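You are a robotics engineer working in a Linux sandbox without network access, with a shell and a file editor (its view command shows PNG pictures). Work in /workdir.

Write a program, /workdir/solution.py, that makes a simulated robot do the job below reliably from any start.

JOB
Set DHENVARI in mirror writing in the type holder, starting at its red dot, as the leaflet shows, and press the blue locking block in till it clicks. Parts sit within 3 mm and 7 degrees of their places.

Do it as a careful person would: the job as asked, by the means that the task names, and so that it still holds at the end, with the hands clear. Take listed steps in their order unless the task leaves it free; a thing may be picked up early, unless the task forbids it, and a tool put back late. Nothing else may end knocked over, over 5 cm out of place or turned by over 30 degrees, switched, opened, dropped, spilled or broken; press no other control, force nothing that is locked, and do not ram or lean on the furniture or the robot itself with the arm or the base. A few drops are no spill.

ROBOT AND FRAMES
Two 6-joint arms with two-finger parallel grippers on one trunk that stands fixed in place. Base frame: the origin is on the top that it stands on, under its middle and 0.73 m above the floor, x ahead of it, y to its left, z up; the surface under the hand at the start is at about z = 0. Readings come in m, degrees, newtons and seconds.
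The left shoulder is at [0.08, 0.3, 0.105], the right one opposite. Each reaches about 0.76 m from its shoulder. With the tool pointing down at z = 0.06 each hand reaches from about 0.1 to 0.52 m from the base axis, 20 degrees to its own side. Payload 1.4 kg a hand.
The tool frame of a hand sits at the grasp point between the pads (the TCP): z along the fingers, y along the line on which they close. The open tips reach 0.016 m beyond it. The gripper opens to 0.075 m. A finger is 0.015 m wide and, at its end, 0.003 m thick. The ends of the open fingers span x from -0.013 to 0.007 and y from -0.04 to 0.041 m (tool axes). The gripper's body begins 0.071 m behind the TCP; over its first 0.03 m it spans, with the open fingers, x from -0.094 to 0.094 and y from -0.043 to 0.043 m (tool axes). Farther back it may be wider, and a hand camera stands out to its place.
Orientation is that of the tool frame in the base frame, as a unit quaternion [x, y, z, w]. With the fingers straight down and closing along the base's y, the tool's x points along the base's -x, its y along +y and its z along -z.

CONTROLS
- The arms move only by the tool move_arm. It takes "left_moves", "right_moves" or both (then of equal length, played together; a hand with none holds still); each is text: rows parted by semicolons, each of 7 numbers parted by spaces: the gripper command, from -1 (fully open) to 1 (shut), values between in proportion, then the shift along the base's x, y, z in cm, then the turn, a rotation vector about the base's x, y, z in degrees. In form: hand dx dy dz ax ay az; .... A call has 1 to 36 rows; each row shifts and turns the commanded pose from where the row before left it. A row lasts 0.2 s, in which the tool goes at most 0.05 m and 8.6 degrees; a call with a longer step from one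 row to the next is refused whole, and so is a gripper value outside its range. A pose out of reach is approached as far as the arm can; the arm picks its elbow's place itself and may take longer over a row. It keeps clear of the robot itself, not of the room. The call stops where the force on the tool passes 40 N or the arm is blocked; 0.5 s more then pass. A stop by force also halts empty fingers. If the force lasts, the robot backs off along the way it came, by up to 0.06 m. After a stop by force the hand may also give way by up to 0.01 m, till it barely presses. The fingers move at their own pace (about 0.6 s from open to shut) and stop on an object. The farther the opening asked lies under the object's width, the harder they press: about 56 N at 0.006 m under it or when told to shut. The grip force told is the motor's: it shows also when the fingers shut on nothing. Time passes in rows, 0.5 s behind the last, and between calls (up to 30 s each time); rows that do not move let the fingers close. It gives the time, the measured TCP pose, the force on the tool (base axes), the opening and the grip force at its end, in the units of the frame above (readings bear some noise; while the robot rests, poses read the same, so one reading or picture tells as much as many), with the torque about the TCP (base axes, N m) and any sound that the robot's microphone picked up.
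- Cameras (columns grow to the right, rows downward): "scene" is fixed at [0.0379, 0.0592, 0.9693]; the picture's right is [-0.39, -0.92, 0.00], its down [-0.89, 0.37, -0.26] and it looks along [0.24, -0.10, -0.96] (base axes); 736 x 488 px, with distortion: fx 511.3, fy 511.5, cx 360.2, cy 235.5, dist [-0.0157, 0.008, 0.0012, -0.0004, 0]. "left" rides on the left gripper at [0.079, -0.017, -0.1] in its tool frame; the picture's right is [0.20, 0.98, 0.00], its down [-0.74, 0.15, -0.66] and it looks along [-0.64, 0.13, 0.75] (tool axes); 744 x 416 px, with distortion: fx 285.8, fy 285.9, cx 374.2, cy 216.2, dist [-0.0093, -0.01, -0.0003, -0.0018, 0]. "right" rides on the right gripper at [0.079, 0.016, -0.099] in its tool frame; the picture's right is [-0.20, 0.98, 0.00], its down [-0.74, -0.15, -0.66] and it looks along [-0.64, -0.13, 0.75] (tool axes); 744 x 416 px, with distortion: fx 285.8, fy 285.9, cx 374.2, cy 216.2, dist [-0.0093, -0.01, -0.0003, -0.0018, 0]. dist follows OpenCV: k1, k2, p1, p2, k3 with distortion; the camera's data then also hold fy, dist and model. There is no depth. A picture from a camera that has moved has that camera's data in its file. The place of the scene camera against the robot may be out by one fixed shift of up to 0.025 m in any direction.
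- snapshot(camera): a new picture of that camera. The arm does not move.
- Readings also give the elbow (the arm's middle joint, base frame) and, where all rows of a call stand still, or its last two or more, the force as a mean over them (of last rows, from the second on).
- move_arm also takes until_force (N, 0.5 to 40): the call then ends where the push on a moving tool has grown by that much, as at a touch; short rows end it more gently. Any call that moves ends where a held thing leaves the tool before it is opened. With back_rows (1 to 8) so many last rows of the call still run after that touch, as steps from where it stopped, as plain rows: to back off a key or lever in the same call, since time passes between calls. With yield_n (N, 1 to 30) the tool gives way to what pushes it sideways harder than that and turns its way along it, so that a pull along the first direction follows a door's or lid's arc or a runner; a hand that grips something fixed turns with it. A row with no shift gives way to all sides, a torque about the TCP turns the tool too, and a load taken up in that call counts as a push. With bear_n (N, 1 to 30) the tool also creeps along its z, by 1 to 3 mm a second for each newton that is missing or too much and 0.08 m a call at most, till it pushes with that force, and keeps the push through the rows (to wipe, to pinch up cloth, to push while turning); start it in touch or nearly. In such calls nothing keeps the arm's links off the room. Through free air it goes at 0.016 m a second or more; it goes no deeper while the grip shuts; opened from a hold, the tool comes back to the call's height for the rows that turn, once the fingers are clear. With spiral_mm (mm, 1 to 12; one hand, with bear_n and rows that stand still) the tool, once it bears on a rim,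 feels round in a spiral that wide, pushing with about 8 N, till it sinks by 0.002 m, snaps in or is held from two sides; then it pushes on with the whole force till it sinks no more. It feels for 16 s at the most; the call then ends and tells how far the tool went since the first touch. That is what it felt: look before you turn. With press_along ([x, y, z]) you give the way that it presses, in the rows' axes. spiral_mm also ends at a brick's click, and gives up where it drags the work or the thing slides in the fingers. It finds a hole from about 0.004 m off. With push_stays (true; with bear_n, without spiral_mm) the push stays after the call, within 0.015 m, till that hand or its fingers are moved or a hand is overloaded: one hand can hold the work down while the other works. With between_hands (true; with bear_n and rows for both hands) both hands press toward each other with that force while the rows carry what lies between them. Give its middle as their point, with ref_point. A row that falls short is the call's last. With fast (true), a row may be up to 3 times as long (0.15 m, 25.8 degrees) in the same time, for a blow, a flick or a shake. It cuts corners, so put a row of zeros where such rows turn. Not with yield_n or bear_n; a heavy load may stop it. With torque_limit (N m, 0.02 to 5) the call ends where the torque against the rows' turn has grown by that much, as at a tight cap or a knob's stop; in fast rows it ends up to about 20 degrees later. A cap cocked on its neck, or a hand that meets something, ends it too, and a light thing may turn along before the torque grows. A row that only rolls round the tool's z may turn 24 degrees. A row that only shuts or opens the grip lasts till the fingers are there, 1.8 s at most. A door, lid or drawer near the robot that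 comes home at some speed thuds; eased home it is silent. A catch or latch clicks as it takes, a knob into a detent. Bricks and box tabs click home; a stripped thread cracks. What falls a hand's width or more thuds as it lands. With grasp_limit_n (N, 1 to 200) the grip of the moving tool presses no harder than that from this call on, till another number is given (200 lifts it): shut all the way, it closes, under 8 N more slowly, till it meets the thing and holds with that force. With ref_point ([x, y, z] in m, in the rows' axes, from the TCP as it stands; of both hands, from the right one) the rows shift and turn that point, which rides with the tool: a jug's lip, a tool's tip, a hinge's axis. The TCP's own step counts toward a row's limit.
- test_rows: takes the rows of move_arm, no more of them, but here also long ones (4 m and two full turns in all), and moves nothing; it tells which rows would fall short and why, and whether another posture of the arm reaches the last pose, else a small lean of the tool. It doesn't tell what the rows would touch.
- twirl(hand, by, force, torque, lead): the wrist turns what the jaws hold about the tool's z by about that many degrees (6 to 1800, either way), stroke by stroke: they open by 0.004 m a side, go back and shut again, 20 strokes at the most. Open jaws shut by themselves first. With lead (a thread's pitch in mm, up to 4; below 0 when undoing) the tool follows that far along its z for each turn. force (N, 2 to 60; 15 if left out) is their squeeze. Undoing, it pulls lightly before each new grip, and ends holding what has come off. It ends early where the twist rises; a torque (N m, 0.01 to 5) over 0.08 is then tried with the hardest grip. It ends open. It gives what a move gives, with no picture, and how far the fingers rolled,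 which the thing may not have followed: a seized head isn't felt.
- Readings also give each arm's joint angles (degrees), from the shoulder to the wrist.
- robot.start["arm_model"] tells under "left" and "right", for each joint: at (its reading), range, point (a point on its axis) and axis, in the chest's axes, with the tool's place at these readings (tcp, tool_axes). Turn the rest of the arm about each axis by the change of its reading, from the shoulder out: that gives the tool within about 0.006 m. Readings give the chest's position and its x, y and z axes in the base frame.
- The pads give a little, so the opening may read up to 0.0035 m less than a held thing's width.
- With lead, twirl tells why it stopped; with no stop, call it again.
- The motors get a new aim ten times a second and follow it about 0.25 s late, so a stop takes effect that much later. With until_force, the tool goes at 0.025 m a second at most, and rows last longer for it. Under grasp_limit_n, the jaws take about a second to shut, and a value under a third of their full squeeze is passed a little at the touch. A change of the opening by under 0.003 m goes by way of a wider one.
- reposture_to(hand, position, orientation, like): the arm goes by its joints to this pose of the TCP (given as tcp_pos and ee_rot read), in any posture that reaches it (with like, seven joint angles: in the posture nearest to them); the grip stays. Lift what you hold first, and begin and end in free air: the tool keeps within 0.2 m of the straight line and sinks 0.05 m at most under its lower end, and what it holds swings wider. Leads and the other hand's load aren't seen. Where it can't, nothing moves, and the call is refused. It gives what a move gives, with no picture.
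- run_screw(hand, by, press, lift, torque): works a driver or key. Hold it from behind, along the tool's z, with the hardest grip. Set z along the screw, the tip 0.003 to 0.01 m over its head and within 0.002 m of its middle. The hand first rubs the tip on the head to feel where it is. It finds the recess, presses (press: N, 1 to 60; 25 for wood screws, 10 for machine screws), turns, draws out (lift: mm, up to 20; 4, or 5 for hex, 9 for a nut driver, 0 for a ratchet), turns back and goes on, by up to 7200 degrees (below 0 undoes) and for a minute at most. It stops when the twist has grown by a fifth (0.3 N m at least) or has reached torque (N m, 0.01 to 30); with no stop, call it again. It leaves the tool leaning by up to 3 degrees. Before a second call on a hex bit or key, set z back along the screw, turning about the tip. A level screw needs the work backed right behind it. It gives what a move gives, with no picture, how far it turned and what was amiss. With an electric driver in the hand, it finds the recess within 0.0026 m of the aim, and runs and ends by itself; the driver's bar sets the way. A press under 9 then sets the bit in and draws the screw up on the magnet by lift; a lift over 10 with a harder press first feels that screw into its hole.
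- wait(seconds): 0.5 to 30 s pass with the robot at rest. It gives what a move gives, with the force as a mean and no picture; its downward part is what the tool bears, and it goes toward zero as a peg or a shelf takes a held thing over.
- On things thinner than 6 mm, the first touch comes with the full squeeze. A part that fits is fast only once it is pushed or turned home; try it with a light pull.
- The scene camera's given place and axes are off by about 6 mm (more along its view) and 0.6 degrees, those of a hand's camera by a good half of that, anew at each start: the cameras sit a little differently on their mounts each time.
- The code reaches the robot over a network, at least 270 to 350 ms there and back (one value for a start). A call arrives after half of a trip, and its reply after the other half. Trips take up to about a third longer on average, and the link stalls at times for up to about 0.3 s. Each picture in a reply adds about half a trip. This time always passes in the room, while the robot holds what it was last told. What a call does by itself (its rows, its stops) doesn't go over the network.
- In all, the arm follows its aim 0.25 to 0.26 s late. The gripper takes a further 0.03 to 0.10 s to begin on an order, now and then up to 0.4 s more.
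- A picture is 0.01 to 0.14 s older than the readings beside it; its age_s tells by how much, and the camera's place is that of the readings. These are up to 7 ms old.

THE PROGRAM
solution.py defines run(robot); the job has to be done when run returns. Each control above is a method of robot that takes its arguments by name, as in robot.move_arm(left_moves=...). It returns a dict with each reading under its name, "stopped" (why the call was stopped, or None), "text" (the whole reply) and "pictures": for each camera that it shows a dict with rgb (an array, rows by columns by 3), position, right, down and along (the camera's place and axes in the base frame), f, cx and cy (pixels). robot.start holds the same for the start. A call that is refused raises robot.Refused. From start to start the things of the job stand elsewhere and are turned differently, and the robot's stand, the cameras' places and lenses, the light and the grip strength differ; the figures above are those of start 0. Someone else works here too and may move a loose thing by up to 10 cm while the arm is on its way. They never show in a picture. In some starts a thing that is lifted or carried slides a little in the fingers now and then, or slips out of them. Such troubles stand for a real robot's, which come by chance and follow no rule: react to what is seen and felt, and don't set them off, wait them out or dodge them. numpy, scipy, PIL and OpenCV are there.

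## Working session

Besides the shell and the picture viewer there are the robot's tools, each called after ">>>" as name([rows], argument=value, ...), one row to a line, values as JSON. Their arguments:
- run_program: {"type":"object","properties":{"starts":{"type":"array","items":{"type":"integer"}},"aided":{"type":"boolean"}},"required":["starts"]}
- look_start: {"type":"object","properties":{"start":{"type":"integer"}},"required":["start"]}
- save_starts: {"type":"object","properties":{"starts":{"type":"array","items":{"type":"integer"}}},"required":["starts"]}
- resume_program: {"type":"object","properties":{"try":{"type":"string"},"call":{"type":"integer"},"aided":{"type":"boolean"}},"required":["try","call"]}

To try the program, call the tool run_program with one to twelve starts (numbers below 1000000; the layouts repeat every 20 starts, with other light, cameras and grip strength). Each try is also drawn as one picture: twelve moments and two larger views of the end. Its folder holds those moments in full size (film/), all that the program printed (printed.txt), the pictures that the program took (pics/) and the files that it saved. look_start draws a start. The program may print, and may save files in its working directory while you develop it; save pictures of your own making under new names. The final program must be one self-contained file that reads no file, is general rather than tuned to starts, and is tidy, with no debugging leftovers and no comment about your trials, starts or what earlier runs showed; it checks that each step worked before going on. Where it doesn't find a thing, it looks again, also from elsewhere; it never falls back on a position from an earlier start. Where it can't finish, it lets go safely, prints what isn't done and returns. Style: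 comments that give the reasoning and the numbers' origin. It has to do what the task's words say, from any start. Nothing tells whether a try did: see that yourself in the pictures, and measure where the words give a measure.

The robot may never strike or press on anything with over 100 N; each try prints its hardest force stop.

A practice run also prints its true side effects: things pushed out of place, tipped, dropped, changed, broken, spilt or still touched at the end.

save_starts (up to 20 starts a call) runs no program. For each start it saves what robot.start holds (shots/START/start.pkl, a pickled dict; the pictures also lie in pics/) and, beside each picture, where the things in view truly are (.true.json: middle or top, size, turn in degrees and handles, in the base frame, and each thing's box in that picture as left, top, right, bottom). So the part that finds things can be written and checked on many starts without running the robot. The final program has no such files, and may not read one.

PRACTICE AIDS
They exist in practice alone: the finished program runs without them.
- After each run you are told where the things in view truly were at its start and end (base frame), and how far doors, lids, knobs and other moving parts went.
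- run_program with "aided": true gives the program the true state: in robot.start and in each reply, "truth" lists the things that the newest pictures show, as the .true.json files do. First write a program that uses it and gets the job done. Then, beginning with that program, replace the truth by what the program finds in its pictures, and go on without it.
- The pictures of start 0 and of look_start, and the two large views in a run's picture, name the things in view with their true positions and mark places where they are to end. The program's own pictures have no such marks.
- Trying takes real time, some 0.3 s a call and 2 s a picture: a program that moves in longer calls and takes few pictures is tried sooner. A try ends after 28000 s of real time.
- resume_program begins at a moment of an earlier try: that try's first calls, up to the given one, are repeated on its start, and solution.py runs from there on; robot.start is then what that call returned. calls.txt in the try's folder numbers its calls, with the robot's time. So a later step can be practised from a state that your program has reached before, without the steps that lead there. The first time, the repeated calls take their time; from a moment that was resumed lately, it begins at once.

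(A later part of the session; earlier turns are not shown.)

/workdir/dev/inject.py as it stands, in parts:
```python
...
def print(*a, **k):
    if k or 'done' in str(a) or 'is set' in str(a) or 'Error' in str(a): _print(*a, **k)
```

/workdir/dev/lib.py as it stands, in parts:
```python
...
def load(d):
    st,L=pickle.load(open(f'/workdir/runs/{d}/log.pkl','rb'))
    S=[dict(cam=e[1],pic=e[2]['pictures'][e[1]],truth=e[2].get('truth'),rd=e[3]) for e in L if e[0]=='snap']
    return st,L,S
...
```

```bash
cd /workdir; cat src/g_look.py
```

```text
# ------------------------------------------------------------------------------- looking
# The region to be searched, as cells of 20 mm: the board and the table round its open sides.
CELLS = np.array([(x, y, 0) for x in np.arange(-0.17, 0.16, 0.02) for y in np.arange(-0.40, 0.41, 0.02)])
CELLS[:, 2] = ground(CELLS) + 12 * MM
# Tool axes: from the camera to the ground through the open parts of its picture; the middle one first.
CLEAR_RAYS = np.array([(-0.36, 0, 0.93), (-0.33, 0.45, 0.83), (-0.33, -0.45, 0.83)])


class Bench:
    """The arms, what is known of the parts, and the looking that keeps it up to date."""

    def __init__(self, robot):
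        self.robot = robot
        self.arms = [Arm(robot, hand) for hand in HANDS]
        self.parts = []                            # every part seen, except the one in a hand
        self.row = []                              # names of those that sit in the slot
        self.unseen = np.ones(len(CELLS))          # how much each cell is still worth a look
        self.outlooks = []                         # poses to search from, with the cells they cover
        self.random = np.random.default_rng(0)
        self.busy = []                             # arms that are not parked

    def part(self, name):
        return next((part for part in self.parts if part.kind.name == name), None)

    def room(self, without=None):
        return Room(self.arms[0].model.true_base(), [part for part in self.parts if part is not without])

    def forget(self, part):
        """Drops a part from the list. It is sought within 0.1 m first, as far as things get moved."""
        self.parts = [other for other in self.parts if other is not part]
        self.unseen = 1 + 50 * np.exp(-(norm(CELLS[:, :2] - part.pose.p[:2]) / 0.08) ** 2)

    def park(self, arm):
        """Takes an arm out to its own side, where it is in nobody's way."""
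        side = np.sign(arm.model.points[0, 1])
        place = Pose((0.27, side * 0.47, 0.11), pointing_down(side * 40 * DEG))
        arm.travel(arm.model.true_base() * place, self.room())
        self.busy = [other for other in self.busy if other is not arm]

    def go(self, arm, goal, jaws=None):
        for other in self.busy:
            if other is not arm:
                self.park(other)
        self.busy = [arm]
        arm.travel(goal, self.room(), jaws)

    def can_go(self, arm, pose):
        """Takes the open hand to a pose to look from, if there is a way."""
        with contextlib.suppress(NoWay):
            self.go(arm, pose, FULLY_OPEN)
            return True
        return False

    def snapshot(self, arm):
        """A picture from where the model has the camera, and how unsure that pose is."""
        reply = self.robot.snapshot(camera=arm.hand)
        view = View(reply["pictures"][arm.hand])
        log_picture(reply)
        model = arm.model
        arm.q = model.solve(view.pose * model.mount.inverse())
        on_hand = view.at(model.true_mount())
        for hull in gripper_hulls(arm.opening):
            on_hand.hide(hull, 2 if model.mount_sighting[0].any() else 12)
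        view.pose, rates = model.camera(arm.q)
        return view, rates @ model.covariance @ rates.T + PLAY

    def locate(self, arm, view, covariance, hanging_free=True):
        """Corrects the view's pose by the kit's edges, and learns about the arm from it."""
        edges = view.at(view.pose)
        edges.free = view.free.copy()
        for part in self.parts:
            edges.hide(part.corners(), 2)
        if arm.held:
            edges.hide(arm.model.true_pose(arm.q).apply(arm.held.corners()), 5)
        fit = fit_kit(edges, covariance)
        matched = fit is not None and fit[3] > 0.5
        log("locate", arm.hand, fit and round(fit[3], 2), fit and fit[0].minus(view.pose) / np.r_[[MM] * 3, [DEG] * 3])
        if matched:
            view.pose = fit[0]
            if hanging_free:
                arm.model.sightings.append((arm.q, *fit[:3]))
                arm.model.calibrate()
        arm.touch_up = view.pose * arm.model.camera(arm.q)[0].inverse()
        return matched

    def look(self, arm, hanging_free=True, discover=True):
        """Takes a picture and updates what is known; gives its finder and the parts seen in it."""
        view, covariance = self.snapshot(arm)
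        self.locate(arm, view, covariance, hanging_free)
        finder = PartFinder(view)
        if arm.held:
            self.measure_held(arm, finder)
            view.hide(arm.pose().apply(arm.held.corners()), 5)
        seen = [part for part in self.parts if self.follow(finder, part)]
        if discover:
            for new in finder.find_all(self.beyond_doubt(seen)):
                if self.admit(new, seen, arm.held):
                    seen.append(new)
            self.unseen[self.covered(view)] = 0
        log_parts(self, seen, finder)
        return finder, seen

    @staticmethod
    def follow(finder, part):
        """Checks that a part is where it was, and measures it anew if this picture is better."""
        view = finder.view
        if norm(view.pose.p - part.pose.p) > 0.27 or view.sees(part.pose.apply(EDGE_POINTS * part.kind.size)).mean() < 0.45:
            return False

        def cost(_, R):
            # One outline tells a box's turn only to some 10 degrees, so what was known counts too.
            return 0.005 * Rotation.from_matrix(R @ part.pose.R.T).magnitude() / DEG

        new = refine([finder], part.kind, part.pose, steps=(2, 1, 0.5, 0.25, 0.12), cost=cost)[1]
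        if not finder.shows(new):
            return False
        if new.distance < part.distance + 0.02 or norm(new.pose.p - part.pose.p) > 3 * MM:
            part.pose, part.distance = new.pose, new.distance
        return True

    def beyond_doubt(self, seen):
        return [part for part in self.parts if part in seen or part.kind.name in self.row]

    def admit(self, new, seen, held):
        """Adds a newly found part, unless it contradicts what is better known."""
        name, seen = new.kind.name, self.beyond_doubt(seen)
        if name != "?" and any(part and part.kind is new.kind for part in seen + [held]):
            return False
        near = [part for part in self.parts
                if norm(part.pose.p - new.pose.p) < (16 if name == "?" and part not in seen else 9) * MM]
        if any(part.kind.name not in ("?", name) and (name == "?" or part.distance < new.distance or part in seen)
               for part in near):
            return False
        self.parts = [part for part in self.parts if part not in near and (name == "?" or part.kind.name != name)]
        self.parts.append(new)
        return True

    @staticmethod
    def measure_held(arm, finder):
        """Notices if the part has slid down between the pads."""
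        tool, kind = arm.pose(), arm.held.kind
        pose, closing = tool * arm.held.pose, tool.R[:, 1]
        down = closing * closing[2] - UP
        # One picture hardly tells a slide from a shift across, so only small shifts are allowed for.
        moves = np.array(list(itertools.product(np.arange(0, 12, 0.5), (0, -0.7, 0.7), (0, -0.6, 0.6))))
        places = pose.p + moves @ [down, np.cross(closing, down), closing] * MM
        scores = finder.score(kind, places, np.tile(pose.R, (len(moves), 1, 1))) - np.abs(moves) @ (0.01, 0.03, 0.02)
        best = np.argmax(scores)
        gain = scores[best] - scores[moves[:, 0] <= 1].max()
        log("held", kind.name, "%.2f %.2f" % finder.scores(Part(kind, Pose(places[best], pose.R))), moves[best], round(gain, 2))
        # Glints and the hand's shadow gain up to a tenth for each point that a score can reach.
        if gain > (0.3 if kind.name in SLUGS else 0.12):
            arm.held = Part(kind, tool.inverse() * pose.shifted(moves[best, 0] * MM * down))

    @staticmethod
    def covered(view):
        """The cells in which a part would show whole, near and steeply enough to be read."""
        toward = view.pose.p - CELLS
        whole = view.sees(CELLS[:, None] + corners(np.array([30, 30, 24]) * MM)).all(1)
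        return whole & (norm(toward) < 0.27) & (toward[:, 2] > 0.62 * norm(toward))

    @staticmethod
    def viewpoint(arm, target, R, ray, height=HOVER):
        """The pose with these tool axes that has the target on this ray of the camera."""
        tool = hovering(Pose(R=R)).shifted((height - HOVER) * UP)
        camera, ray = tool.apply(arm.model.mount.p), R @ ray
        return tool.shifted((target - camera - ray * (target[2] - camera[2]) / ray[2]) * (1, 1, 0))

    @staticmethod
    def can_look(arm, pose, room):
        return arm.margin(pose) > 5 * DEG and room.clearance(pose, FULLY_OPEN) > 8 * MM

    def find_kit(self):
        """Looks along the table for the red dot, which ties the kit's frame to the robot's."""
        for arm, x, y in [(self.arms[y < 0], x, y) for x, y in
                          ((0.27, -0.04), (0.27, 0.1), (0.35, -0.1), (0.35, 0.1), (0.27, -0.25), (0.27, 0.25))]:
            out = np.linspace(arm.aim, arm.joints(Pose((x, y, 0.11), pointing_down(0))), 13)
            arm.play(out[1:])
            view, covariance = self.snapshot(arm)
            for pixel, turn in itertools.product(find_red_dots(view), (0, 4, -4, 8, -8, 12, -12)):
                kit = Pose(view.on_plane(pixel, HOLDER_TOP), rot_z(turn * DEG)) * Pose(-RED_DOT)
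                # Once the dot is laid on its place, mostly the camera's turn about it is unsure.
                arm.model.base = kit.inverse()
                view_in_kit = view.at(kit.inverse() * view.pose)
                if self.locate(arm, view_in_kit, covariance):
                    dot_there = norm(view_in_kit.project(RED_DOT) - pixel) < 4
                    if dot_there:
                        self.arms[arm is self.arms[0]].model.base = arm.model.true_base()
                        self.busy = [arm] + [other for other in self.arms if other is not arm]
                        return
                arm.model, arm.touch_up = ArmModel(self.robot.start, arm.hand), Pose()
            arm.play(out[-2::-1])
        raise Setback("the type holder was not found")

    def calibrate(self, arm):
        """Pictures of the holder with the hand turned in different ways tell the arm's errors."""
        side = np.sign(arm.model.points[0, 1])
        views = []
        for yaw, tilt, height in ((0, 0, 0.09), (-45, 0, HOVER), (-90, 15, 0.08), (-90, -15, HOVER), (-130, 0, 0.08),
                                  (40, 0, 0.08), (-20, -15, 0.08), (-70, 0, 0.09), (20, -15, HOVER)):
            R, room = pointing_down(side * yaw * DEG, tilt * DEG), self.room()
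            poses = (self.viewpoint(arm, (-nearer, side * (y + nearer), HOLDER_TOP), R, CLEAR_RAYS[0], height)
                     for y in (0, 0.05, 0.1) for nearer in (0, 0.015, 0.03, 0.045))
            pose = next((pose for pose in poses if self.can_look(arm, pose, room)), None)
            if pose is None or not self.can_go(arm, pose):
                continue
            view, covariance = self.snapshot(arm)
            self.locate(arm, view, covariance)
            views.append(view)
            if len(views) >= 5 and len(arm.model.sightings) >= 4 and arm.model.sight_fingertips(views, arm.opening):
                log("errors", arm.hand, arm.model.errors / np.r_[[DEG] * 12, [MM] * 3, [DEG] * 3, [MM] * 3, [DEG] * 3])
                arm.touch_up = Pose()
                return
        if len(arm.model.sightings) < 3:
            raise Setback(f"the {arm.hand} camera does not find the kit's edges")

    def calibrate_arms(self):
        for arm in list(self.busy) + [arm for arm in self.arms if arm not in self.busy]:
            self.calibrate(arm)

    def choose_outlooks(self):
        """A grid of poses over the board, shifted and turned at random so that no two searches are alike."""
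        room, self.outlooks = self.room(), []
        shift, turn = self.random.uniform(-0.025, 0.025, 3) * (1, 1, 0), self.random.uniform(-25, 25)
        for arm in self.arms:
            view = View(self.robot.start["pictures"][arm.hand]).at(arm.model.true_mount())
            for hull in gripper_hulls(FULLY_OPEN):
                view.hide(hull, 6)
            for x, y, yaw in itertools.product(np.arange(-0.13, 0.15, 0.055), np.arange(-0.36, 0.37, 0.06),
                                               (0, 50, -50, 100, -100)):
                pose = Pose((x, y, 0.11) + shift, pointing_down((yaw + turn) * DEG))
                if self.can_look(arm, pose, room):
                    self.outlooks.append((arm, pose, self.covered(view.at(pose * view.pose))))

    def search(self, found=lambda: False):
        """Looks where most is yet unseen, until found() holds or all has been seen."""
        def worth(outlook):
            arm, pose, cells = outlook
            way = norm(pose.minus(places[arm.hand]) * (1, 1, 1, 0.15, 0.15, 0.15)) + 0.4 * (arm not in self.busy)
            return self.unseen[cells].sum() / (0.7 + way)

        if not found():
            self.choose_outlooks()
        while not found():
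            places = {arm.hand: arm.pose() for arm in self.arms}
            arm, pose, cells = max(self.outlooks, key=worth)
            if self.unseen[cells].sum() < 4:
                return
            if self.can_go(arm, pose):
                self.look(arm)
                self.unseen[cells] = 0
            cells[:] = False

    def look_from(self, target, azimuth, elevation, unlike=(), discover=False):
        """A close look at a place from as near to that side as an arm can get.

        The side differs by 20 degrees at least from those of the finders in unlike. Returns
        what look() does, or None and no parts."""
        wanted = rot_z(azimuth) @ (np.cos(elevation), 0, np.sin(elevation))
        taken = [finder.view.pose.p - target for finder in unlike]
        options = []
        for step, tilt, ray in itertools.product(range(24), (-30, -15, 0, 18), CLEAR_RAYS):
            R = pointing_down(step * 15 * DEG, tilt * DEG)
            side = -R @ ray / norm(ray)
            if all(side @ other < np.cos(20 * DEG) * norm(other) for other in taken):
                options += [(norm(side - wanted) + 0.3 * abs(ray[1]) + 0.25 * (arm not in self.busy), arm, R, ray)
                            for arm in self.arms]
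        room = self.room()
        for _, arm, R, ray in sorted(options, key=lambda option: option[0]):
            pose = self.viewpoint(arm, target, R, ray)
            if self.can_look(arm, pose, room) and self.can_go(arm, pose):
                return self.look(arm, discover=discover)
        return None, []

    def confirm(self, part):
        """A second look, from above, at a part that did not show; it is forgotten if it is not there."""
        part.distance = np.inf
        if part in self.parts and part in self.look_from(part.pose.p, np.pi, 65 * DEG, discover=True)[1]:
            return True
        if part in self.parts:
            self.forget(part)
        return False

    def examine(self, part):
        """Finds out from pictures from all round what a part is and how it lies."""
        along = part.pose.R[:, 0 if abs(part.pose.R[2, 2]) > 0.5 else 2]
        finders = []
        for turn in (0, 90, 180, 270):
            finder = self.look_from(part.pose.p, np.arctan2(along[1], along[0]) + turn * DEG, 45 * DEG, finders)[0]
            finders += [finder] if finder and finder.view.sees(part.corners()).mean() > 0.7 else []
        self.parts = [other for other in self.parts if other is not part]
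        box = finders and likeliest_box(finders, part)
        log("examined", part.kind.name, part.pose.p / MM, box and (box.kind.size / MM, box.pose.p / MM, box.pose.R[2], [round(float(finder.scores(box)[1]), 2) for finder in finders]))
        if not box:
            self.forget(part)
            raise Setback("what was taken for a part does not show from other sides")
        if part.kind is BLOCK:
            # Its two ends look alike; if it toppled off the board, its top points away from it.
            box = min(box.both_ways(), key=lambda end: depth_in_board(end.pose.apply(5 * MM * UP)) - end.pose.R[2, 2])
        else:
            # Letters that are known to be elsewhere are left out: from the side an A is much like a V.
            box = read_letter(finders, box, [kind for kind in SLUGS.values() if not self.part(kind.name)])
        log("read", box.kind.name, box.pose.R[:, 2], box.pose.R[2])
        box.sure = True
        self.admit(box, [], None)
```

```bash
cd /workdir; cat src/h_job.py; cat dev/build.py dev/inject.py dev/ed.py
```

```text
# ------------------------------------------------------------------------------- the job
WORD = "DHENVARI"
ORDER = [SLUGS[letter] for letter in WORD] + [BLOCK]
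PAD_GIVE = 1 * MM    # by how much the opening reads less than the width of what is held (to 0.25 mm)
HARDEST_PRESS = 25   # N; the catch takes at under 15, and the robot stops itself at 40


def place_of(kind):
    """The pose in which a part belongs: packed against the ones before it, from the red dot on."""
    taken = sum(other.size[0] for other in ORDER[:ORDER.index(kind)])
    return Pose((0, -SLOT_HALF[1] + taken + kind.size[0] / 2, SLOT_FLOOR + kind.size[2] / 2), TYPE_AXES)


def in_place(part, distance=2.2 * MM):
    """Whether a part sits so near to its place and within 5 degrees (the job allows 3 mm and 7)."""
    place = place_of(part.kind)
    place.p[1] += np.clip(part.pose.p[1] - place.p[1], 0, 1.5 * MM)   # slack that the next part takes up
    misses = [(part.pose * Pose(R=rot_z(turn * np.pi))).minus(place) for turn in range(1 + part.kind.symmetric)]
    return any(norm(miss[:3]) < distance and norm(miss[3:]) < 5 * DEG for miss in misses)


def with_axes_swapped(part, first, second):
    """The pose of a box in the same place whose two sides of nearly equal length were mixed up."""
    R = part.pose.R.copy()
    R[:, [first, second]] = R[:, [second, first]] * (1, -1)
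    R = R if R[2, 2] > -0.5 else R @ FACE_DOWN
    return Pose(part.pose.p + (half_height(part.kind, R) - half_height(part.kind, part.pose.R)) * UP, R)


class Typesetter(Bench):
    def __init__(self, robot):
        super().__init__(robot)
        self.grasp = None      # the grasp last tried
        self.failed = []       # styles of the grasps that came to nothing
        self.misfits = []      # for each time that the block did not fit, the turn that would explain it
        self.chores = [self.find_kit, self.calibrate_arms, self.search]   # to be done before the next part

    def approach(self, part, grasp):
        """Brings the open fingers round a part, checking in pictures that it is still there."""
        arm = grasp.arm

        def tool_for_part(close):
            part.distance = np.inf   # only a picture that shows the fingers too is good enough now
            if part not in self.look(arm, hanging_free=not close, discover=not close)[1] and not (close and part.shy):
                part.shy = self.confirm(part) and close
                raise Setback("it does not show where it was")
            tool = part.pose * grasp.held.pose.inverse()
            if norm(tool.minus(grasp.tool) * (1, 1, 1, 0.04, 0.04, 0.04)) > 10 * MM:
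                raise Setback("it has been moved")
            return tool

        self.go(arm, hovering(grasp.tool), grasp.jaws + 10 * MM)
        tool = tool_for_part(close=False)
        if self.room(part).clearance(tool, grasp.jaws) < -2 * MM:
            raise Setback("something is in the fingers' way")
        arm.jaws = grasp.jaws
        arm.move((hovering(tool), 1), (tool.shifted(20 * MM * UP), 2), settle=1)
        arm.move((tool, 4), settle=0.8)
        for tries_left in (2, 1, 0):
            miss = tool_for_part(close=True).minus(arm.pose())[:3]
            log("grasp miss", miss / MM)
            # Sideways the soft arm centres itself as the jaws shut; too deep is worse than too high.
            beside = np.abs((miss * (1, 1, 0)) @ tool.R[:, :2]) / (1.5 * MM, 3 * MM)
            propped = arm.pose().p[2] - arm.aimed_pose().p[2] > 7 * MM   # more than friction can explain
            if propped or not tries_left or (beside.max() < 1 and -2 * MM < miss[2] < 1.2 * MM):
                break
            arm.move((arm.aimed_pose().shifted(0.8 * miss), 1), settle=0.8)
        # A part that is hard to get at is moved by whatever hold there is, but not set with it.
        if norm(miss) > (4 * MM if grasp.goal is None else 7.5 * MM):
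            raise Setback("the fingers do not get round it")
        if propped:
            arm.move((arm.pose(), 2))

    def take(self, part, grasp):
        """Grips a part, and checks by the opening that it is held as planned."""
        arm, self.grasp = grasp.arm, grasp
        part.pose = grasp.tool * grasp.held.pose   # for a symmetric part, the way round that was planned
        self.approach(part, grasp)
        held = arm.pose().inverse() * part.pose
        widths = [arm.set_jaws(0) + PAD_GIVE]
        # The block's sides differ by as little as 1 mm, which takes a few grips to be sure of.
        while part.kind is BLOCK and len(widths) < 4 and 0.3 * MM < abs(np.mean(widths) - grasp.width) < 4 * MM:
            arm.set_jaws(grasp.jaws)
            widths.append(arm.set_jaws(0) + PAD_GIVE)
        width = np.mean(widths)
        width -= np.clip(width - grasp.width, 0, grasp.span - grasp.width)   # a skew part may be held by its corners
        log("gripped", part.kind.name, grasp.width, width, np.array(widths) / MM)
        axis = np.argmin(np.abs(part.kind.size - width))
        if abs(part.kind.size[axis] - width) > (4 if part.leaning() else 2.5 if part.kind.name == "?" else 1.5) * MM:
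            self.forget(part)
            raise Setback("the fingers did not shut on it")
        if axis != grasp.axis and not part.leaning():
            part.pose, part.sure = with_axes_swapped(part, axis, grasp.axis), part.kind.name not in SLUGS
            raise Setback("it lies otherwise than it looked")
        # The pads have turned it square and pushed it to their middle.
        closing = held.R[:, axis]
        arm.held = Part(part.kind, Pose(held.p * (1, 0, 1), levelling(closing, (0, np.sign(closing[1]), 0)) @ held.R))
        self.parts.remove(part)

    def let_go(self, arm, part, sure=True):
        """Opens the jaws on a part that is to rest so, and rises; tells whether a picture bears that out."""
        arm.held, part.sure = None, sure and part.kind.name != "?"
        self.parts.append(part)
        arm.set_jaws(self.grasp.width + 14 * MM)
        arm.play(arm.rising() or [arm.aim])
        return part in self.look(arm)[1] or self.confirm(part)

    def put_down(self, goal):
        """Puts the held part on a free spot."""
        arm, spot = self.grasp.arm, goal[0]
        self.go(arm, hovering(put_pose(arm.held, *goal), arm.held))
        self.look(arm)
        tool = put_pose(arm.held, *goal)
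        taken = any(norm((part.pose.p - spot)[:2]) < 35 * MM for part in self.parts)
        if taken or self.room().clearance(tool, self.grasp.jaws) < -2.5 * MM:
            raise Setback("the place to put it down is not free")
        arm.move((hovering(tool, arm.held), 1), (tool.shifted(8 * MM * UP), 3), (tool.shifted(-2 * MM * UP), 2),
                 settle=0.6)
        held = Part(arm.held.kind, arm.pose() * arm.held.pose)
        R = settled(held.pose.R)
        rest = Pose((*held.pose.p[:2], spot[2] + half_height(held.kind, R)), R)
        self.let_go(arm, Part(held.kind, rest), sure=not held.leaning())

    def seat(self):
        """Sets the held part into the slot, which is only 1.4 mm wider, and brings it home."""
        arm, kind, lean = self.grasp.arm, self.grasp.held.kind, self.grasp.lean
        place = place_of(kind)

        def tool(x, y, z, across=0.0, along=0.0):
            return seating_pose(arm.held, place.p, lean * x, y, z, lean * across, along)

        def foot():
            """How many mm the part's foot is from its place."""
            down = -kind.size[2] / 2 * UP
            log_once("    foot", kind.name, ((arm.pose() * arm.held.pose).apply(down) - place.apply(down)) / MM * (lean, 1, 1), rotvec((arm.pose() * arm.held.pose).R @ TYPE_AXES.T) / DEG)
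            return ((arm.pose() * arm.held.pose).apply(down) - place.apply(down)) / MM

        gap = 4 if kind is BLOCK else 6
        self.go(arm, hovering(tool(-2, gap, 0, 6), arm.held))
        self.look(arm)
        arm.move((hovering(tool(-2, gap, 0, 6), arm.held), 1), (tool(-2, gap, 17, 6), 3), settle=1)
        self.look(arm, discover=False)
        self.chores, arm.clicked = [self.check_row], False
        foot()  # log
        if kind is BLOCK:
            # It has under 2 mm to spare, so it goes down along the last slug, pushing the row tight.
            arm.move((tool(-2, gap, 14, 6), 2), (tool(-2, -8, 13, 6), 4), settle=0.3)
            gap = -5
        # Leaning by 6 degrees, its low edge dips 2 mm into the slot while the high one lands on the rim.
        # The low edge then finds the far wall, and the high one drops in. The joints are soft, so
        # aiming 10 mm beyond a wall presses with a few newtons.
        start = -2
        for tries_left in range(5, -1, -1):
            arm.move((tool(start, gap, 2, 6), 5))
            # Over more than 3 mm of rim it would stick, so it is rather lifted and set down nearer.
            short = -1.2 - lean * foot()[0]
            if abs(short) < 2 or foot()[2] < 7.5 or tries_left in (0, 2):
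                arm.move((tool(start + 12, gap, -1, 6), 6), settle=0.3)
                foot()  # log
                arm.move((tool(6, gap, -8, 3), 3), (tool(0, gap, -8, 0), 3))
                if foot()[2] < 5.5:   # on the rim it would read 7 to 10
                    break
            start += np.clip(short, -2.5, 2.5)
            arm.move((tool(start, gap, 15, 6), 4))
        else:
            self.doubt_block(arm.held, 90)
            raise Setback("it did not go into the slot")
        if kind is BLOCK:
            self.press_home(arm, tool)
        else:
            # The foot leads, so that it pushes the slugs before it low down and tips none over.
            arm.move((tool(0, gap, 1, 0, 3), 2), (tool(0, -12, 0, 0, 3), 7), settle=0.3)
            arm.move((tool(0, foot()[1] - 4, 0, 0, 1.5), 2))
        foot()  # log
        part = Part(kind, place)
        shown = self.let_go(arm, part)
        log("set", kind.name, shown, part.pose.minus(place) / np.r_[[MM] * 3, [DEG] * 3])
        if not (arm.clicked if kind is BLOCK else shown and in_place(part)):
            raise Setback("it has not come to sit in its place")
        self.row.append(kind.name)
        self.chores = [self.check_row] if kind is BLOCK else []

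    def doubt_block(self, held, turn):
        """The block looks alike from all sides but fits one way up, so failing twice, it is taken to lie turned."""
        if held.kind is BLOCK:
            self.misfits.append(turn)
            if self.misfits.count(turn) % 2 == 0:
                held.pose *= Pose(R=rot([0, turn * DEG, 0]))

    def press_home(self, arm, tool):
        """Aims ever deeper, about 0.8 N a millimetre at most, until the catch is heard."""
        depth = 8
        while not arm.clicked and arm.force < HARDEST_PRESS and depth < 60:
            depth += min(HARDEST_PRESS + 2 - arm.force, 8)
            arm.move((tool(0, -2, -depth), 3))
        # A light pull would undo the catch again, so the hand keeps bearing down until it is open.
        arm.move((arm.pose().shifted(-5 * MM * UP), 4))
        if not arm.clicked:
            self.doubt_block(arm.held, 180)
            raise Setback("it did not click")

    def check_row(self):
        """Looks at the row from two sides, and cuts it back to before a part that neither bears out."""
        doubted = list(self.row)
        for azimuth in (130, 230, 180):
            if doubted:
                middle = np.mean([place_of(kind).p for kind in ORDER if kind.name in doubted], axis=0)
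                for kind in ORDER[:len(self.row)]:
                    self.parts = [part for part in self.parts if part.kind is not kind] + [Part(kind, place_of(kind))]
                seen = self.look_from(middle, azimuth * DEG, 65 * DEG)[1]
                # The block has only its outline to be measured by, but its catch tells its place.
                good = [part.kind.name for part in seen if part.kind.name in doubted
                        and in_place(part, (4.5 if part.kind is BLOCK else 3) * MM)]
                doubted = [name for name in doubted if name not in good]
        log("CHECK", self.row, doubted)
        for name in self.row[::-1] if doubted else []:
            self.forget(self.part(name))
            self.row.pop()
            if name == doubted[0]:
                break

    def find(self, kind):
        """The part of this kind, or else a slug that has not been read yet, or None."""
        def candidate():
            unread = [part for part in self.parts if part.kind.name == "?" and kind is not BLOCK]
            return self.part(kind.name) or min(unread, key=lambda part: part.sure, default=None)

        for _ in range(3):
            # All parts are sought, since a lost one may lie where the next is to be put.
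            self.search(lambda: candidate() and len(self.parts) > len(SLUGS))
            if candidate():
                return candidate()
            self.unseen[:] = 1
        return None

    def free_hand(self):
        """After a setback: lets go of a doubtful grip, notes a lost part, or puts aside what is still held."""
        arm = self.grasp.arm
        if arm.held and arm.lost_hold():
            self.forget(Part(arm.held.kind, arm.pose()))
            arm.held, self.chores = None, [self.check_row]   # it may have fallen on the row
        if arm.held:
            self.grasp.held = arm.held
            goal = plan_aside(self.room(), self.grasp, arm.pose().p)
            if goal is None:
                raise Setback("there is no place to put it down")
            self.put_down(goal)
        elif arm.jaws == 0:
            arm.set_jaws(self.grasp.jaws)

    def step(self, part, kind):
        """Does the next thing toward setting a part, which is of this kind or yet unread."""
        if part.kind is kind and kind is not BLOCK and in_place(part):
            self.row.append(kind.name)
            return
        place = place_of(kind).p
        in_the_way = [other for other in self.parts if other is not part and other.kind.name not in self.row
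                      and (np.abs(other.pose.p - place) < (0.035, 0.04, 1)).all()]
        part = max(in_the_way, key=lambda other: other.pose.p[1], default=part)
        if not part.sure:
            self.examine(part)
            return
        room, target = self.room(part), place if part.kind is kind else None
        grasp = None if in_the_way or part.leaning() else plan_move(self.arms, room, part, target, self.failed)
        grasp = grasp or plan_rescue(self.arms, room, part, self.failed)
        if grasp is None:
            self.forget(part)
            raise Setback("there is no way to get hold of it")
        log("PLAN", part.kind.name, grasp.arm.hand, grasp.axis, grasp.tilt / DEG, grasp.jaws, grasp.span, grasp.lean, grasp.goal and (grasp.goal[0] / MM, round(grasp.goal[1] / DEG), round(grasp.goal[2] / DEG)))
        self.failed.append(grasp.style())
        self.take(part, grasp)
        if grasp.goal:
            self.put_down(grasp.goal)
        else:
            self.seat()
        self.failed.pop()

    def work(self):
        """Takes one step after another; what goes wrong is looked at afresh and tried another way."""
        setbacks = 0
        for _ in range(160):   # a smooth job takes 15 to 30 steps
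            kind = ORDER[min(len(self.row), len(ORDER) - 1)]
            try:
                if self.grasp:
                    self.free_hand()
                if self.chores:
                    self.chores[0]()
                    self.chores.pop(0)
                    continue
                part = len(self.row) < len(ORDER) and setbacks < 40 and self.find(kind)
                if not part:
                    return
                self.step(part, kind)
            except Setback as setback:
                setbacks += 1
                log("SETBACK", kind.name, setback)
                print(f"{kind.name}: {setback}")

    def withdraw(self):
        """Puts down whatever is still held, and takes both hands clear."""
        if self.grasp:
            with contextlib.suppress(Setback):
                self.free_hand()
        for arm in self.busy:
            with contextlib.suppress(Setback):
                self.park(arm)


def run(robot):
    setter = Typesetter(robot)
    try:
        setter.work()
    finally:
        setter.withdraw()
    missing = [kind.name for kind in ORDER[len(setter.row):]]
    if missing or setter.chores:
        print("Not done:", "still to be set are " + ", ".join(missing) if missing else "the last check")
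    else:
        print(f"{WORD} is set, and the block has clicked in.")
import glob,sys,re
s=''.join(open(f).read() for f in sorted(glob.glob('/workdir/src/*.py')))
if sys.argv[1]=='dev':
    s+=open('/workdir/dev/debug.py').read()
    for f in sys.argv[2:]: s+=open(f).read()
else: s=''.join(l for l in s.splitlines(True) if not re.match(r'\s*log(_\w+)?\(',l) and not l.endswith('  # log\n'))
compile(s,'solution.py','exec');open('/workdir/solution.py','w').write(s);print(len(s.splitlines()),'lines')


_seat = Typesetter.seat
def _seat_drop(self):
    arm = self.grasp.arm
    if 'rng' not in _S:
        _S['rng'] = np.random.default_rng(int(abs(self.robot.start['left_tcp_pos'][0] * 1e4) + abs(self.robot.start['right_tcp_pos'][1] * 1e7)))
        _S['plan'] = set(_S['rng'].choice(8, 3, replace=False)) | {8}
    rng, n = _S['rng'], len(self.row)
    if n in _S['plan']:
        _S['plan'].remove(n)
        for _ in range(20):
            spot = np.array([rng.uniform(-0.015, 0.015), rng.uniform(-0.065, 0.065), 0.036])
            way = rot_z(rng.uniform(0, 7)) @ (rng.uniform(0.002, 0.01), 0, 0)
            pose = seating_pose(arm.held, spot, 0, 0, 0, rng.uniform(-10, 10), rng.uniform(-10, 10))
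            pose = hovering(Pose(pose.p, rot_z(rng.uniform(-0.6, 0.6)) @ pose.R), arm.held)
            if min(arm.margin(pose.shifted(k * way)) for k in (-3, 0, 3)) > 3 * DEG:
                self.go(arm, pose.shifted(-2 * way))
                log('INJECT', arm.held.kind.name, spot / MM, way / MM)
                _S['open_from'] = (3, 1 - 2 * (self.grasp.width + 8 * MM) / FULLY_OPEN)
                held, arm.held = arm.held, None
                try: arm.move((pose.shifted(3 * way), 5))
                finally: arm.held = held
                arm.set_jaws(0)
                break
    _seat(self)
Typesetter.seat = _seat_drop
_ga = _Proxy.__getattr__
def _ga2(s, name):
    f = _ga(s, name)
    def g(**kw):
        if name == 'move_arm' and _S.get('open_from'):
            k, v = _S.pop('open_from')
            for key in kw:
                if key.endswith('_moves'):
                    kw[key] = ';'.join(r if i < k else '%.3f ' % v + r.split(' ', 1)[1] for i, r in enumerate(kw[key].split(';')))
        return f(**kw)
    return g
_Proxy.__getattr__ = _ga2
_print = print
def print(*a, **k):
    if k or 'done' in str(a) or 'is set' in str(a) or 'Error' in str(a): _print(*a, **k)
def edit(p,*pairs):
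    p='/workdir/src/'+p;s=open(p).read()
    for a,b in pairs:
        assert s.count(a)==1,(p,a,s.count(a))
        s=s.replace(a,b)
    open(p,'w').write(s)
def between(p,a,b,new):
    p='/workdir/src/'+p;s=open(p).read();assert s.count(a)==1,(a,s.count(a));i=s.index(a);j=s.index(b,i) if b else len(s)
    open(p,'w').write(s[:i]+new+s[j:])
```

```bash
cd /workdir; cat dev/debug.py; ls runs | tail -12; python - <<'E'
import pickle,glob
for d in sorted(glob.glob('runs/01[012]_start*')):
    try: rec=pickle.load(open(d+'/rec.pkl','rb'))
    except Exception as e: print(d,e); continue
    n=0
    for i,r in enumerate(rec):
        rep=r[-1] if isinstance(r,(tuple,list)) else r
        if not isinstance(rep,dict): continue
        ks=[k for k in rep if 'reach' in k or 'short' in k]
        if ks:
            n+=1
            if n<3: print(d,i,[(k,str(rep[k])[:300]) for k in ks], rep.get('left_joint angles'), rep.get('right_joint angles'))
    if n: print(d,n)
E
```

```text
import time as _time, traceback as _tb, pickle as _pk
np.set_printoptions(precision=1, suppress=True, linewidth=200)
_S = dict(f=None, n=0, truth=None, org=None, rec=[], call=0)
def log(*a):
    if _S['f'] is None: _S['f'] = open(globals().get('_LOGNAME', 'log.txt'), 'w')
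    print('%d|' % _S['call'], *[('%.4f' % x).rstrip('0') if isinstance(x, float) else x for x in a], file=_S['f'], flush=True)
def log_once(*a):
    t = repr(a)
    if t != _S.get('last'): log(*a)
    _S['last'] = t
def log_picture(reply):
    _S['truth'] = reply.get('truth'); _S['n'] += 1
def log_parts(b, seen, finder):
    out = []
    for p in seen:
        s = '%s(%.1f %.1f %.1f|%.0f %s|%.2f %.2f)' % (p.kind.name, *(p.pose.p * 1e3), np.degrees(np.arctan2(p.pose.R[1, 0], p.pose.R[0, 0])), 'up' if p.upright() else np.round(p.pose.R[:, 2], 1), *finder.scores(p))
        out.append(s)
    log('seen', ' '.join(out))
    if _S['truth'] and _S['org'] is not None:
        log('true', ' '.join('%s(%.0f %.0f %.0f|%.0f t%.0f)' % ('b' if 'block' in t['name'] else t['name'][7].upper(), *((np.array(t['centre']) - _S['org']) * 1e3), t['yaw'], t['tilt']) for t in _S['truth'] if ('slug' in t['name'] or 'block' in t['name']) and norm(np.array(t['centre']) - _S['org'] - finder.view.pose.p) < 0.27))
class _Proxy:
    def __init__(s, r): s._r = r; s.start = r.start; s.Refused = r.Refused
    def __getattr__(s, name):
        def f(**kw):
            r = getattr(s._r, name)(**kw); _S['call'] += 1
            c = dict(r)
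            if c.get('pictures'): c['pictures'] = {k: {a: b for a, b in v.items() if a != 'rgb'} for k, v in c['pictures'].items()}
            _S['rec'].append((name, kw, c))
            extra = [k for k in c if k not in s.start and k not in ('taken', 'truth') and 'mean force' not in k and 'joints allow' not in k and 'stop' not in k]
            if extra: log('EXTRA', {k: c[k] for k in extra})
            return r
        return f
_LOOKS = []
def _locate(self, arm, view, cov, hanging_free=True, _old=Bench.locate):
    m = _old(self, arm, view, cov, hanging_free); tp = arm.pose(); last = _S['rec'][-1][2]
    _LOOKS.append(dict(k=_S['n'] - 1, call=_S['call'], pic=last['pictures'][arm.hand], p=view.pose.p.copy(), R=view.pose.R.copy(), truth=last.get('truth'), org=_S['org'], tool=(tp.p, tp.R), held=arm.held and (arm.held.kind.name, arm.held.pose.p, arm.held.pose.R), opening=arm.opening, matched=m, hand=arm.hand))
    return m
Bench.locate = _locate
_run = run
def run(robot):
    for t in robot.start.get('truth') or []:
        if t['name'] == 'type kit board': _S['org'] = np.array([t['centre'][0] - .04, t['centre'][1], 0])
    t0 = _time.process_time()
    try: _run(_Proxy(robot))
    except Exception:
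        log(_tb.format_exc()); print(_tb.format_exc()[-600:])
    finally:
        log('cpu', _time.process_time() - t0)
        if '_LOGNAME' not in globals(): _pk.dump((robot.start, _S['rec']), open('rec.pkl', 'wb')); _pk.dump(_LOOKS, open('looks.pkl', 'wb'))
011_start1018
011_start1019
012_start1025
012_start1027
012_start1028
012_start1029
012_start1031
012_start1033
012_start1034
012_start1035
012_start1038
012_start1039
```

```bash
cd /workdir; grep -h "EXTRA" runs/0{08,09,10,11,12}_start*/log.txt | sed -E 's/^[0-9]+\| //' | cut -c1-90 | sed -E 's/[-0-9.]+/N/g' | sort | uniq -c | sort -rn | head -30; grep -l "out of reach" runs/*/log.txt; grep -B3 -A6 "out of reach" runs/012_start1033/log.txt | cut -c1-420 | head -60
```

```text
    204 EXTRA {'stops so far': 'N, the hardest at N N'}
     39 EXTRA {'left hand out of reach, approached as far as the arm can': 'row N (row N: joint N 
     39 EXTRA {'heard': 'snap'}
     22 EXTRA {'right hand out of reach, approached as far as the arm can': 'row N (row N: joint N
      7 EXTRA {'right hand out of reach, approached as far as the arm can': 'row N (row N: joint
      6 EXTRA {'right hand out of reach, approached as far as the arm can': "row N (row N: the arm
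      5 EXTRA {'stops so far': 'N, the hardest at N N', 'stopped in row N (left hand)': 'the forc
      4 EXTRA {'left hand out of reach, approached as far as the arm can': 'row N (row N: joint 
      2 EXTRA {'left hand out of reach, approached as far as the arm can': 'row N (row N: joint N,
      2 EXTRA {'left hand out of reach, approached as far as the arm can': "row N (row N: the arm 
      2 EXTRA {'heard': 'pop'}
      1 EXTRA {'stops so far': 'N, the hardest at N N', 'stopped in row N (right hand)': 'the for
      1 EXTRA {'stopped in row N (left hand)': 'the held thing left the tool; the commanded pose i
      1 EXTRA {'heard': 'snap', 'stops so far': 'N, the hardest at N N'}
      1 EXTRA {'heard': 'pop', 'stops so far': 'N, the hardest at N N'}
runs/011_start1013/log.txt
runs/012_start1033/log.txt
548| held I 0.68 0.57 [0. 0. 0.] 0.
548| seen D(0.7 -57.2 36.0|-88 up|0.92 0.43) H(0.5 -42.2 36.0|-91 up|0.88 0.19) E(0.9 -28.5 36.0|-87 up|0.79 0.28) N(0.9 -14.4 36.0|-90 up|0.84 0.27) V(0.9 0.4 36.0|-89 up|0.89 0.23) A(0.9 15.3 36.0|-89 up|0.91 0.24) R(0.5 31.5 36.0|-89 up|0.85 0.34) S(-15.1 -150.2 24.0|83 up|0.97 0.67)
548| true D(0 -57 36|-90 t0) H(0 -43 36|-90 t0) E(0 -29 36|-90 t0) N(0 -15 36|90 t0) V(0 0 36|-90 t0) A(0 15 36|-90 t0) R(0 31 36|-90 t0) I(-64 -103 84|89 t7) S(-15 -150 24|-96 t0) O(65 -195 24|-90 t0)
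549| EXTRA {'right hand out of reach, approached as far as the arm can': "row 3 (row 3: the arm would meet the robot's body; short by 0.008 m and 0.0 degrees)"}
549| play right 14 t 1516.2 tcp [-70.4 -99.1  66.9] off [-0.5  0.9 35.5  0.9  0.7 -0.8] F [-0.7, -1.3, 2.5] op 0.0067 
550| play right 1 t 1517.5 tcp [-70.2 -98.7  66.8] off [-0.3  1.3 35.4  0.5  0.4 -0.4] F [-0.3, 0.3, 1.2] op 0.0217 
551| play right 4 t 1519.1 tcp [ -70.5 -103.1  123.3] off [-0.6 -3.1 31.6 -0.6  0.3 -0.2] F [1.6, 0.1, -2.7] op 0.0217 
552| locate right 0.83 [ 0.2 -0.1 -0.8  0.2  0.   0. ]
552| seen D(0.7 -57.2 36.0|-88 up|0.91 0.50) H(0.5 -42.2 36.0|-91 up|0.86 0.30) E(0.9 -28.5 36.0|-87 up|0.81 0.31) N(0.9 -14.4 36.0|-90 up|0.83 0.31) V(0.9 0.4 36.0|-89 up|0.87 0.31) A(0.9 15.3 36.0|-89 up|0.92 0.25) R(0.5 31.5 36.0|-89 up|0.88 0.38) S(-15.1 -150.2 24.0|83 up|0.98 0.64) ?(-134.2 -99.1 12.0|88 up|0.00 0.78)
552| true D(0 -57 36|-90 t0) H(0 -43 36|-90 t0) E(0 -29 36|-90 t0) N(0 -15 36|90 t0) V(0 0 36|-90 t0) A(0 15 36|-90 t0) R(0 31 36|-90 t0) I(-133 -99 12|88 t180) S(-15 -150 24|-96 t0)
--
612| locate left 0.84 [-0.2  0.1 -0.2 -0.1  0.1  0.1]
612| seen R(0.5 31.5 36.0|-89 up|0.86 0.43) I(-64.8 199.4 22.0|-90 [-1. -0. -0.]|0.00 0.76)
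612| true R(0 31 36|-90 t0) I(-64 199 22|90 t90)
613| EXTRA {'left hand out of reach, approached as far as the arm can': "row 2 (row 2: the arm would meet the robot's body; short by 0.013 m and 0.0 degrees)"}
613| play left 11 t 1797.6 tcp [-70.5 199.6  80.4] off [-1.   0.3 30.3  0.2  1.   0.8] F [-0.2, -1.2, 1.5] op 0.0213 
614| EXTRA {'left hand out of reach, approached as far as the arm can': "row 1 (row 1: the arm would meet the robot's body; short by 0.008 m and 0.0 degrees)"}
614| play left 12 t 1798.7 tcp [-70.7 199.9  79.7] off [-1.2  0.5 49.6  0.2  1.   0.8] F [0.1, -0.7, 1.2] op 0.0213 
615| locate left 0.84 [-0.3  0.4 -0.1  0.   0.   0.1]
615| seen R(0.5 31.5 36.0|-89 up|0.85 0.43) I(-64.9 199.4 22.0|-90 [-1. -0. -0.]|0.00 0.77)
615| true R(0 31 36|-90 t0) I(-64 199 22|90 t90)
615| grasp miss [  0.3  -0.6 -50. ]
615| SETBACK I the fingers do not get round it
--
719| locate left 0.84 [ 0.2  0.6  0.1  0.2 -0.1  0.1]
719| seen N(-0.1 -15.4 36.0|-90 up|0.74 0.35) V(-0.2 -0.6 36.0|-89 up|0.71 0.41) R(0.2 30.0 36.0|-90 up|0.96 0.34)
719| true N(0 -15 36|90 t0) V(0 0 36|-90 t0) A(0 15 36|-90 t0) R(0 30 36|-90 t0) I(0 40 36|89 t0) b(-46 176 21|-172 t90)
720| EXTRA {'left hand out of reach, approached as far as the arm can': 'row 23 (row 23: joint 4 at its end (1 is at the shoulder); short by 0.018 m and 6.0 degrees)'}
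720| play left 36 t 2124.6 tcp [ 96.1 318.2 172. ] off [ 79.4 114.3  72.6   4.9  -2.1 -14.6] F [-0.2, 0.2, 0.0] op 0.0745 
721| play left 3 t 2126. tcp [ 69.9 309.  154.1] off [ 77.6 118.3  72.1   5.   -1.9 -14.1] F [4.2, 0.0, 3.1] op 0.0745 
722| locate left 0.75 [ 0.2  0.3  0.1  0.2 -0.1  0.1]
722| seen 
722| true b(-46 176 21|-172 t90)
723| EXTRA {'left hand out of reach, approached as far as the arm can': 'row 3 (row 3: joint 4 at its end (1 is at the shoulder); short by 0.006 m and 1.0 degrees)'}
723| play left 3 t 2129.7 tcp [ 47.5 304.6 174.9] off [ 85.8 113.5  64.9   4.6  -1.8 -12.2] F [3.4, 0.0, 1.0] op 0.0745 
724| locate left 0.75 [ 0.3  0.1  0.1  0.1 -0.1  0.2]
724| seen 
724| true 
725| EXTRA {'left hand out of reach, approached as far as the arm can': 'row 2 (row 2: joint 4 at its end (1 is at the shoulder); short by 0.005 m and 3.0 degrees)'}
725| play left 8 t 2132.3 tcp [ 43.5 303.3 178.2] off [136.7 112.2  68.2   5.4  -0.7 -58.3] F [0.5, 0.2, -0.3] op 0.0745 
726| locate left 0.76 [ 0.2  0.   0.1  0.1 -0.1 -0. ]
726| seen 
726| true 
727| EXTRA {'left hand out of reach, approached as far as the arm can': 'row 11 (row 11: joint 4 at its end (1 is at the shoulder); short by 0.005 m and 3.0 degrees)'}
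727| play left 12 t 2136.6 tcp [138.9 307.2 170.7] off [122.2 116.1  60.7  -1.5  -1.8 -53.4] F [-6.8, 0.7, -3.8] op 0.0745 
728| locate left 0.85 [-0.1 -0.5 -0.  -0.   0.  -0.1]
728| seen 
728| true 
729| play left 7 t 2140. tcp [144.2 185.6 160.4] off [127.4 114.5  50.4  -1.7  -2.3 -54.2] F [-2.1, 1.8, -0.9] op 0.0745 
730| locate left 0.85 [ 0.1 -0.   0.1  0.   0.1  0. ]
730| seen 
730| true 
731| EXTRA {'left hand out of reach, approached as far as the arm can': 'row 6 (row 6: joint 4, 6 at its end (1 is at the shoulder); short by 0.014 m and 8.0 degrees)'}
731| play left 9 t 2143. tcp [112.3 217.6 167.8] off [150.5  86.5  57.8  -2.2  -0.1 -33.2] F [3.7, -1.6, 2.4] op 0.0745 
732| locate left 0.86 [-0.1 -0.5 -0.1 -0.1 -0.  -0.1]
732| seen 
732| true 
733| EXTRA {'left hand out of reach, approached as far as the arm can': 'row 4 (row 4: joint 4 at its end (1 is at the shoulder); short by 0.023 m and 8.0 degrees)'}
733| play left 12 t 2145.9 tcp [164.7 282.7 165. ] off [ 152.5 -230.6   55.7    1.4   -4.1 -153.6] F [-5.3, 0.7, -3.3] op 0.0745 
734| play right 7 t 2148.2 tcp [  26.2 -229.5  111. ] off [ 9.5 -0.5  1.   0.6 -0.2 -0.4] F [3.2, -1.7, 1.3] op 0.0745 
```

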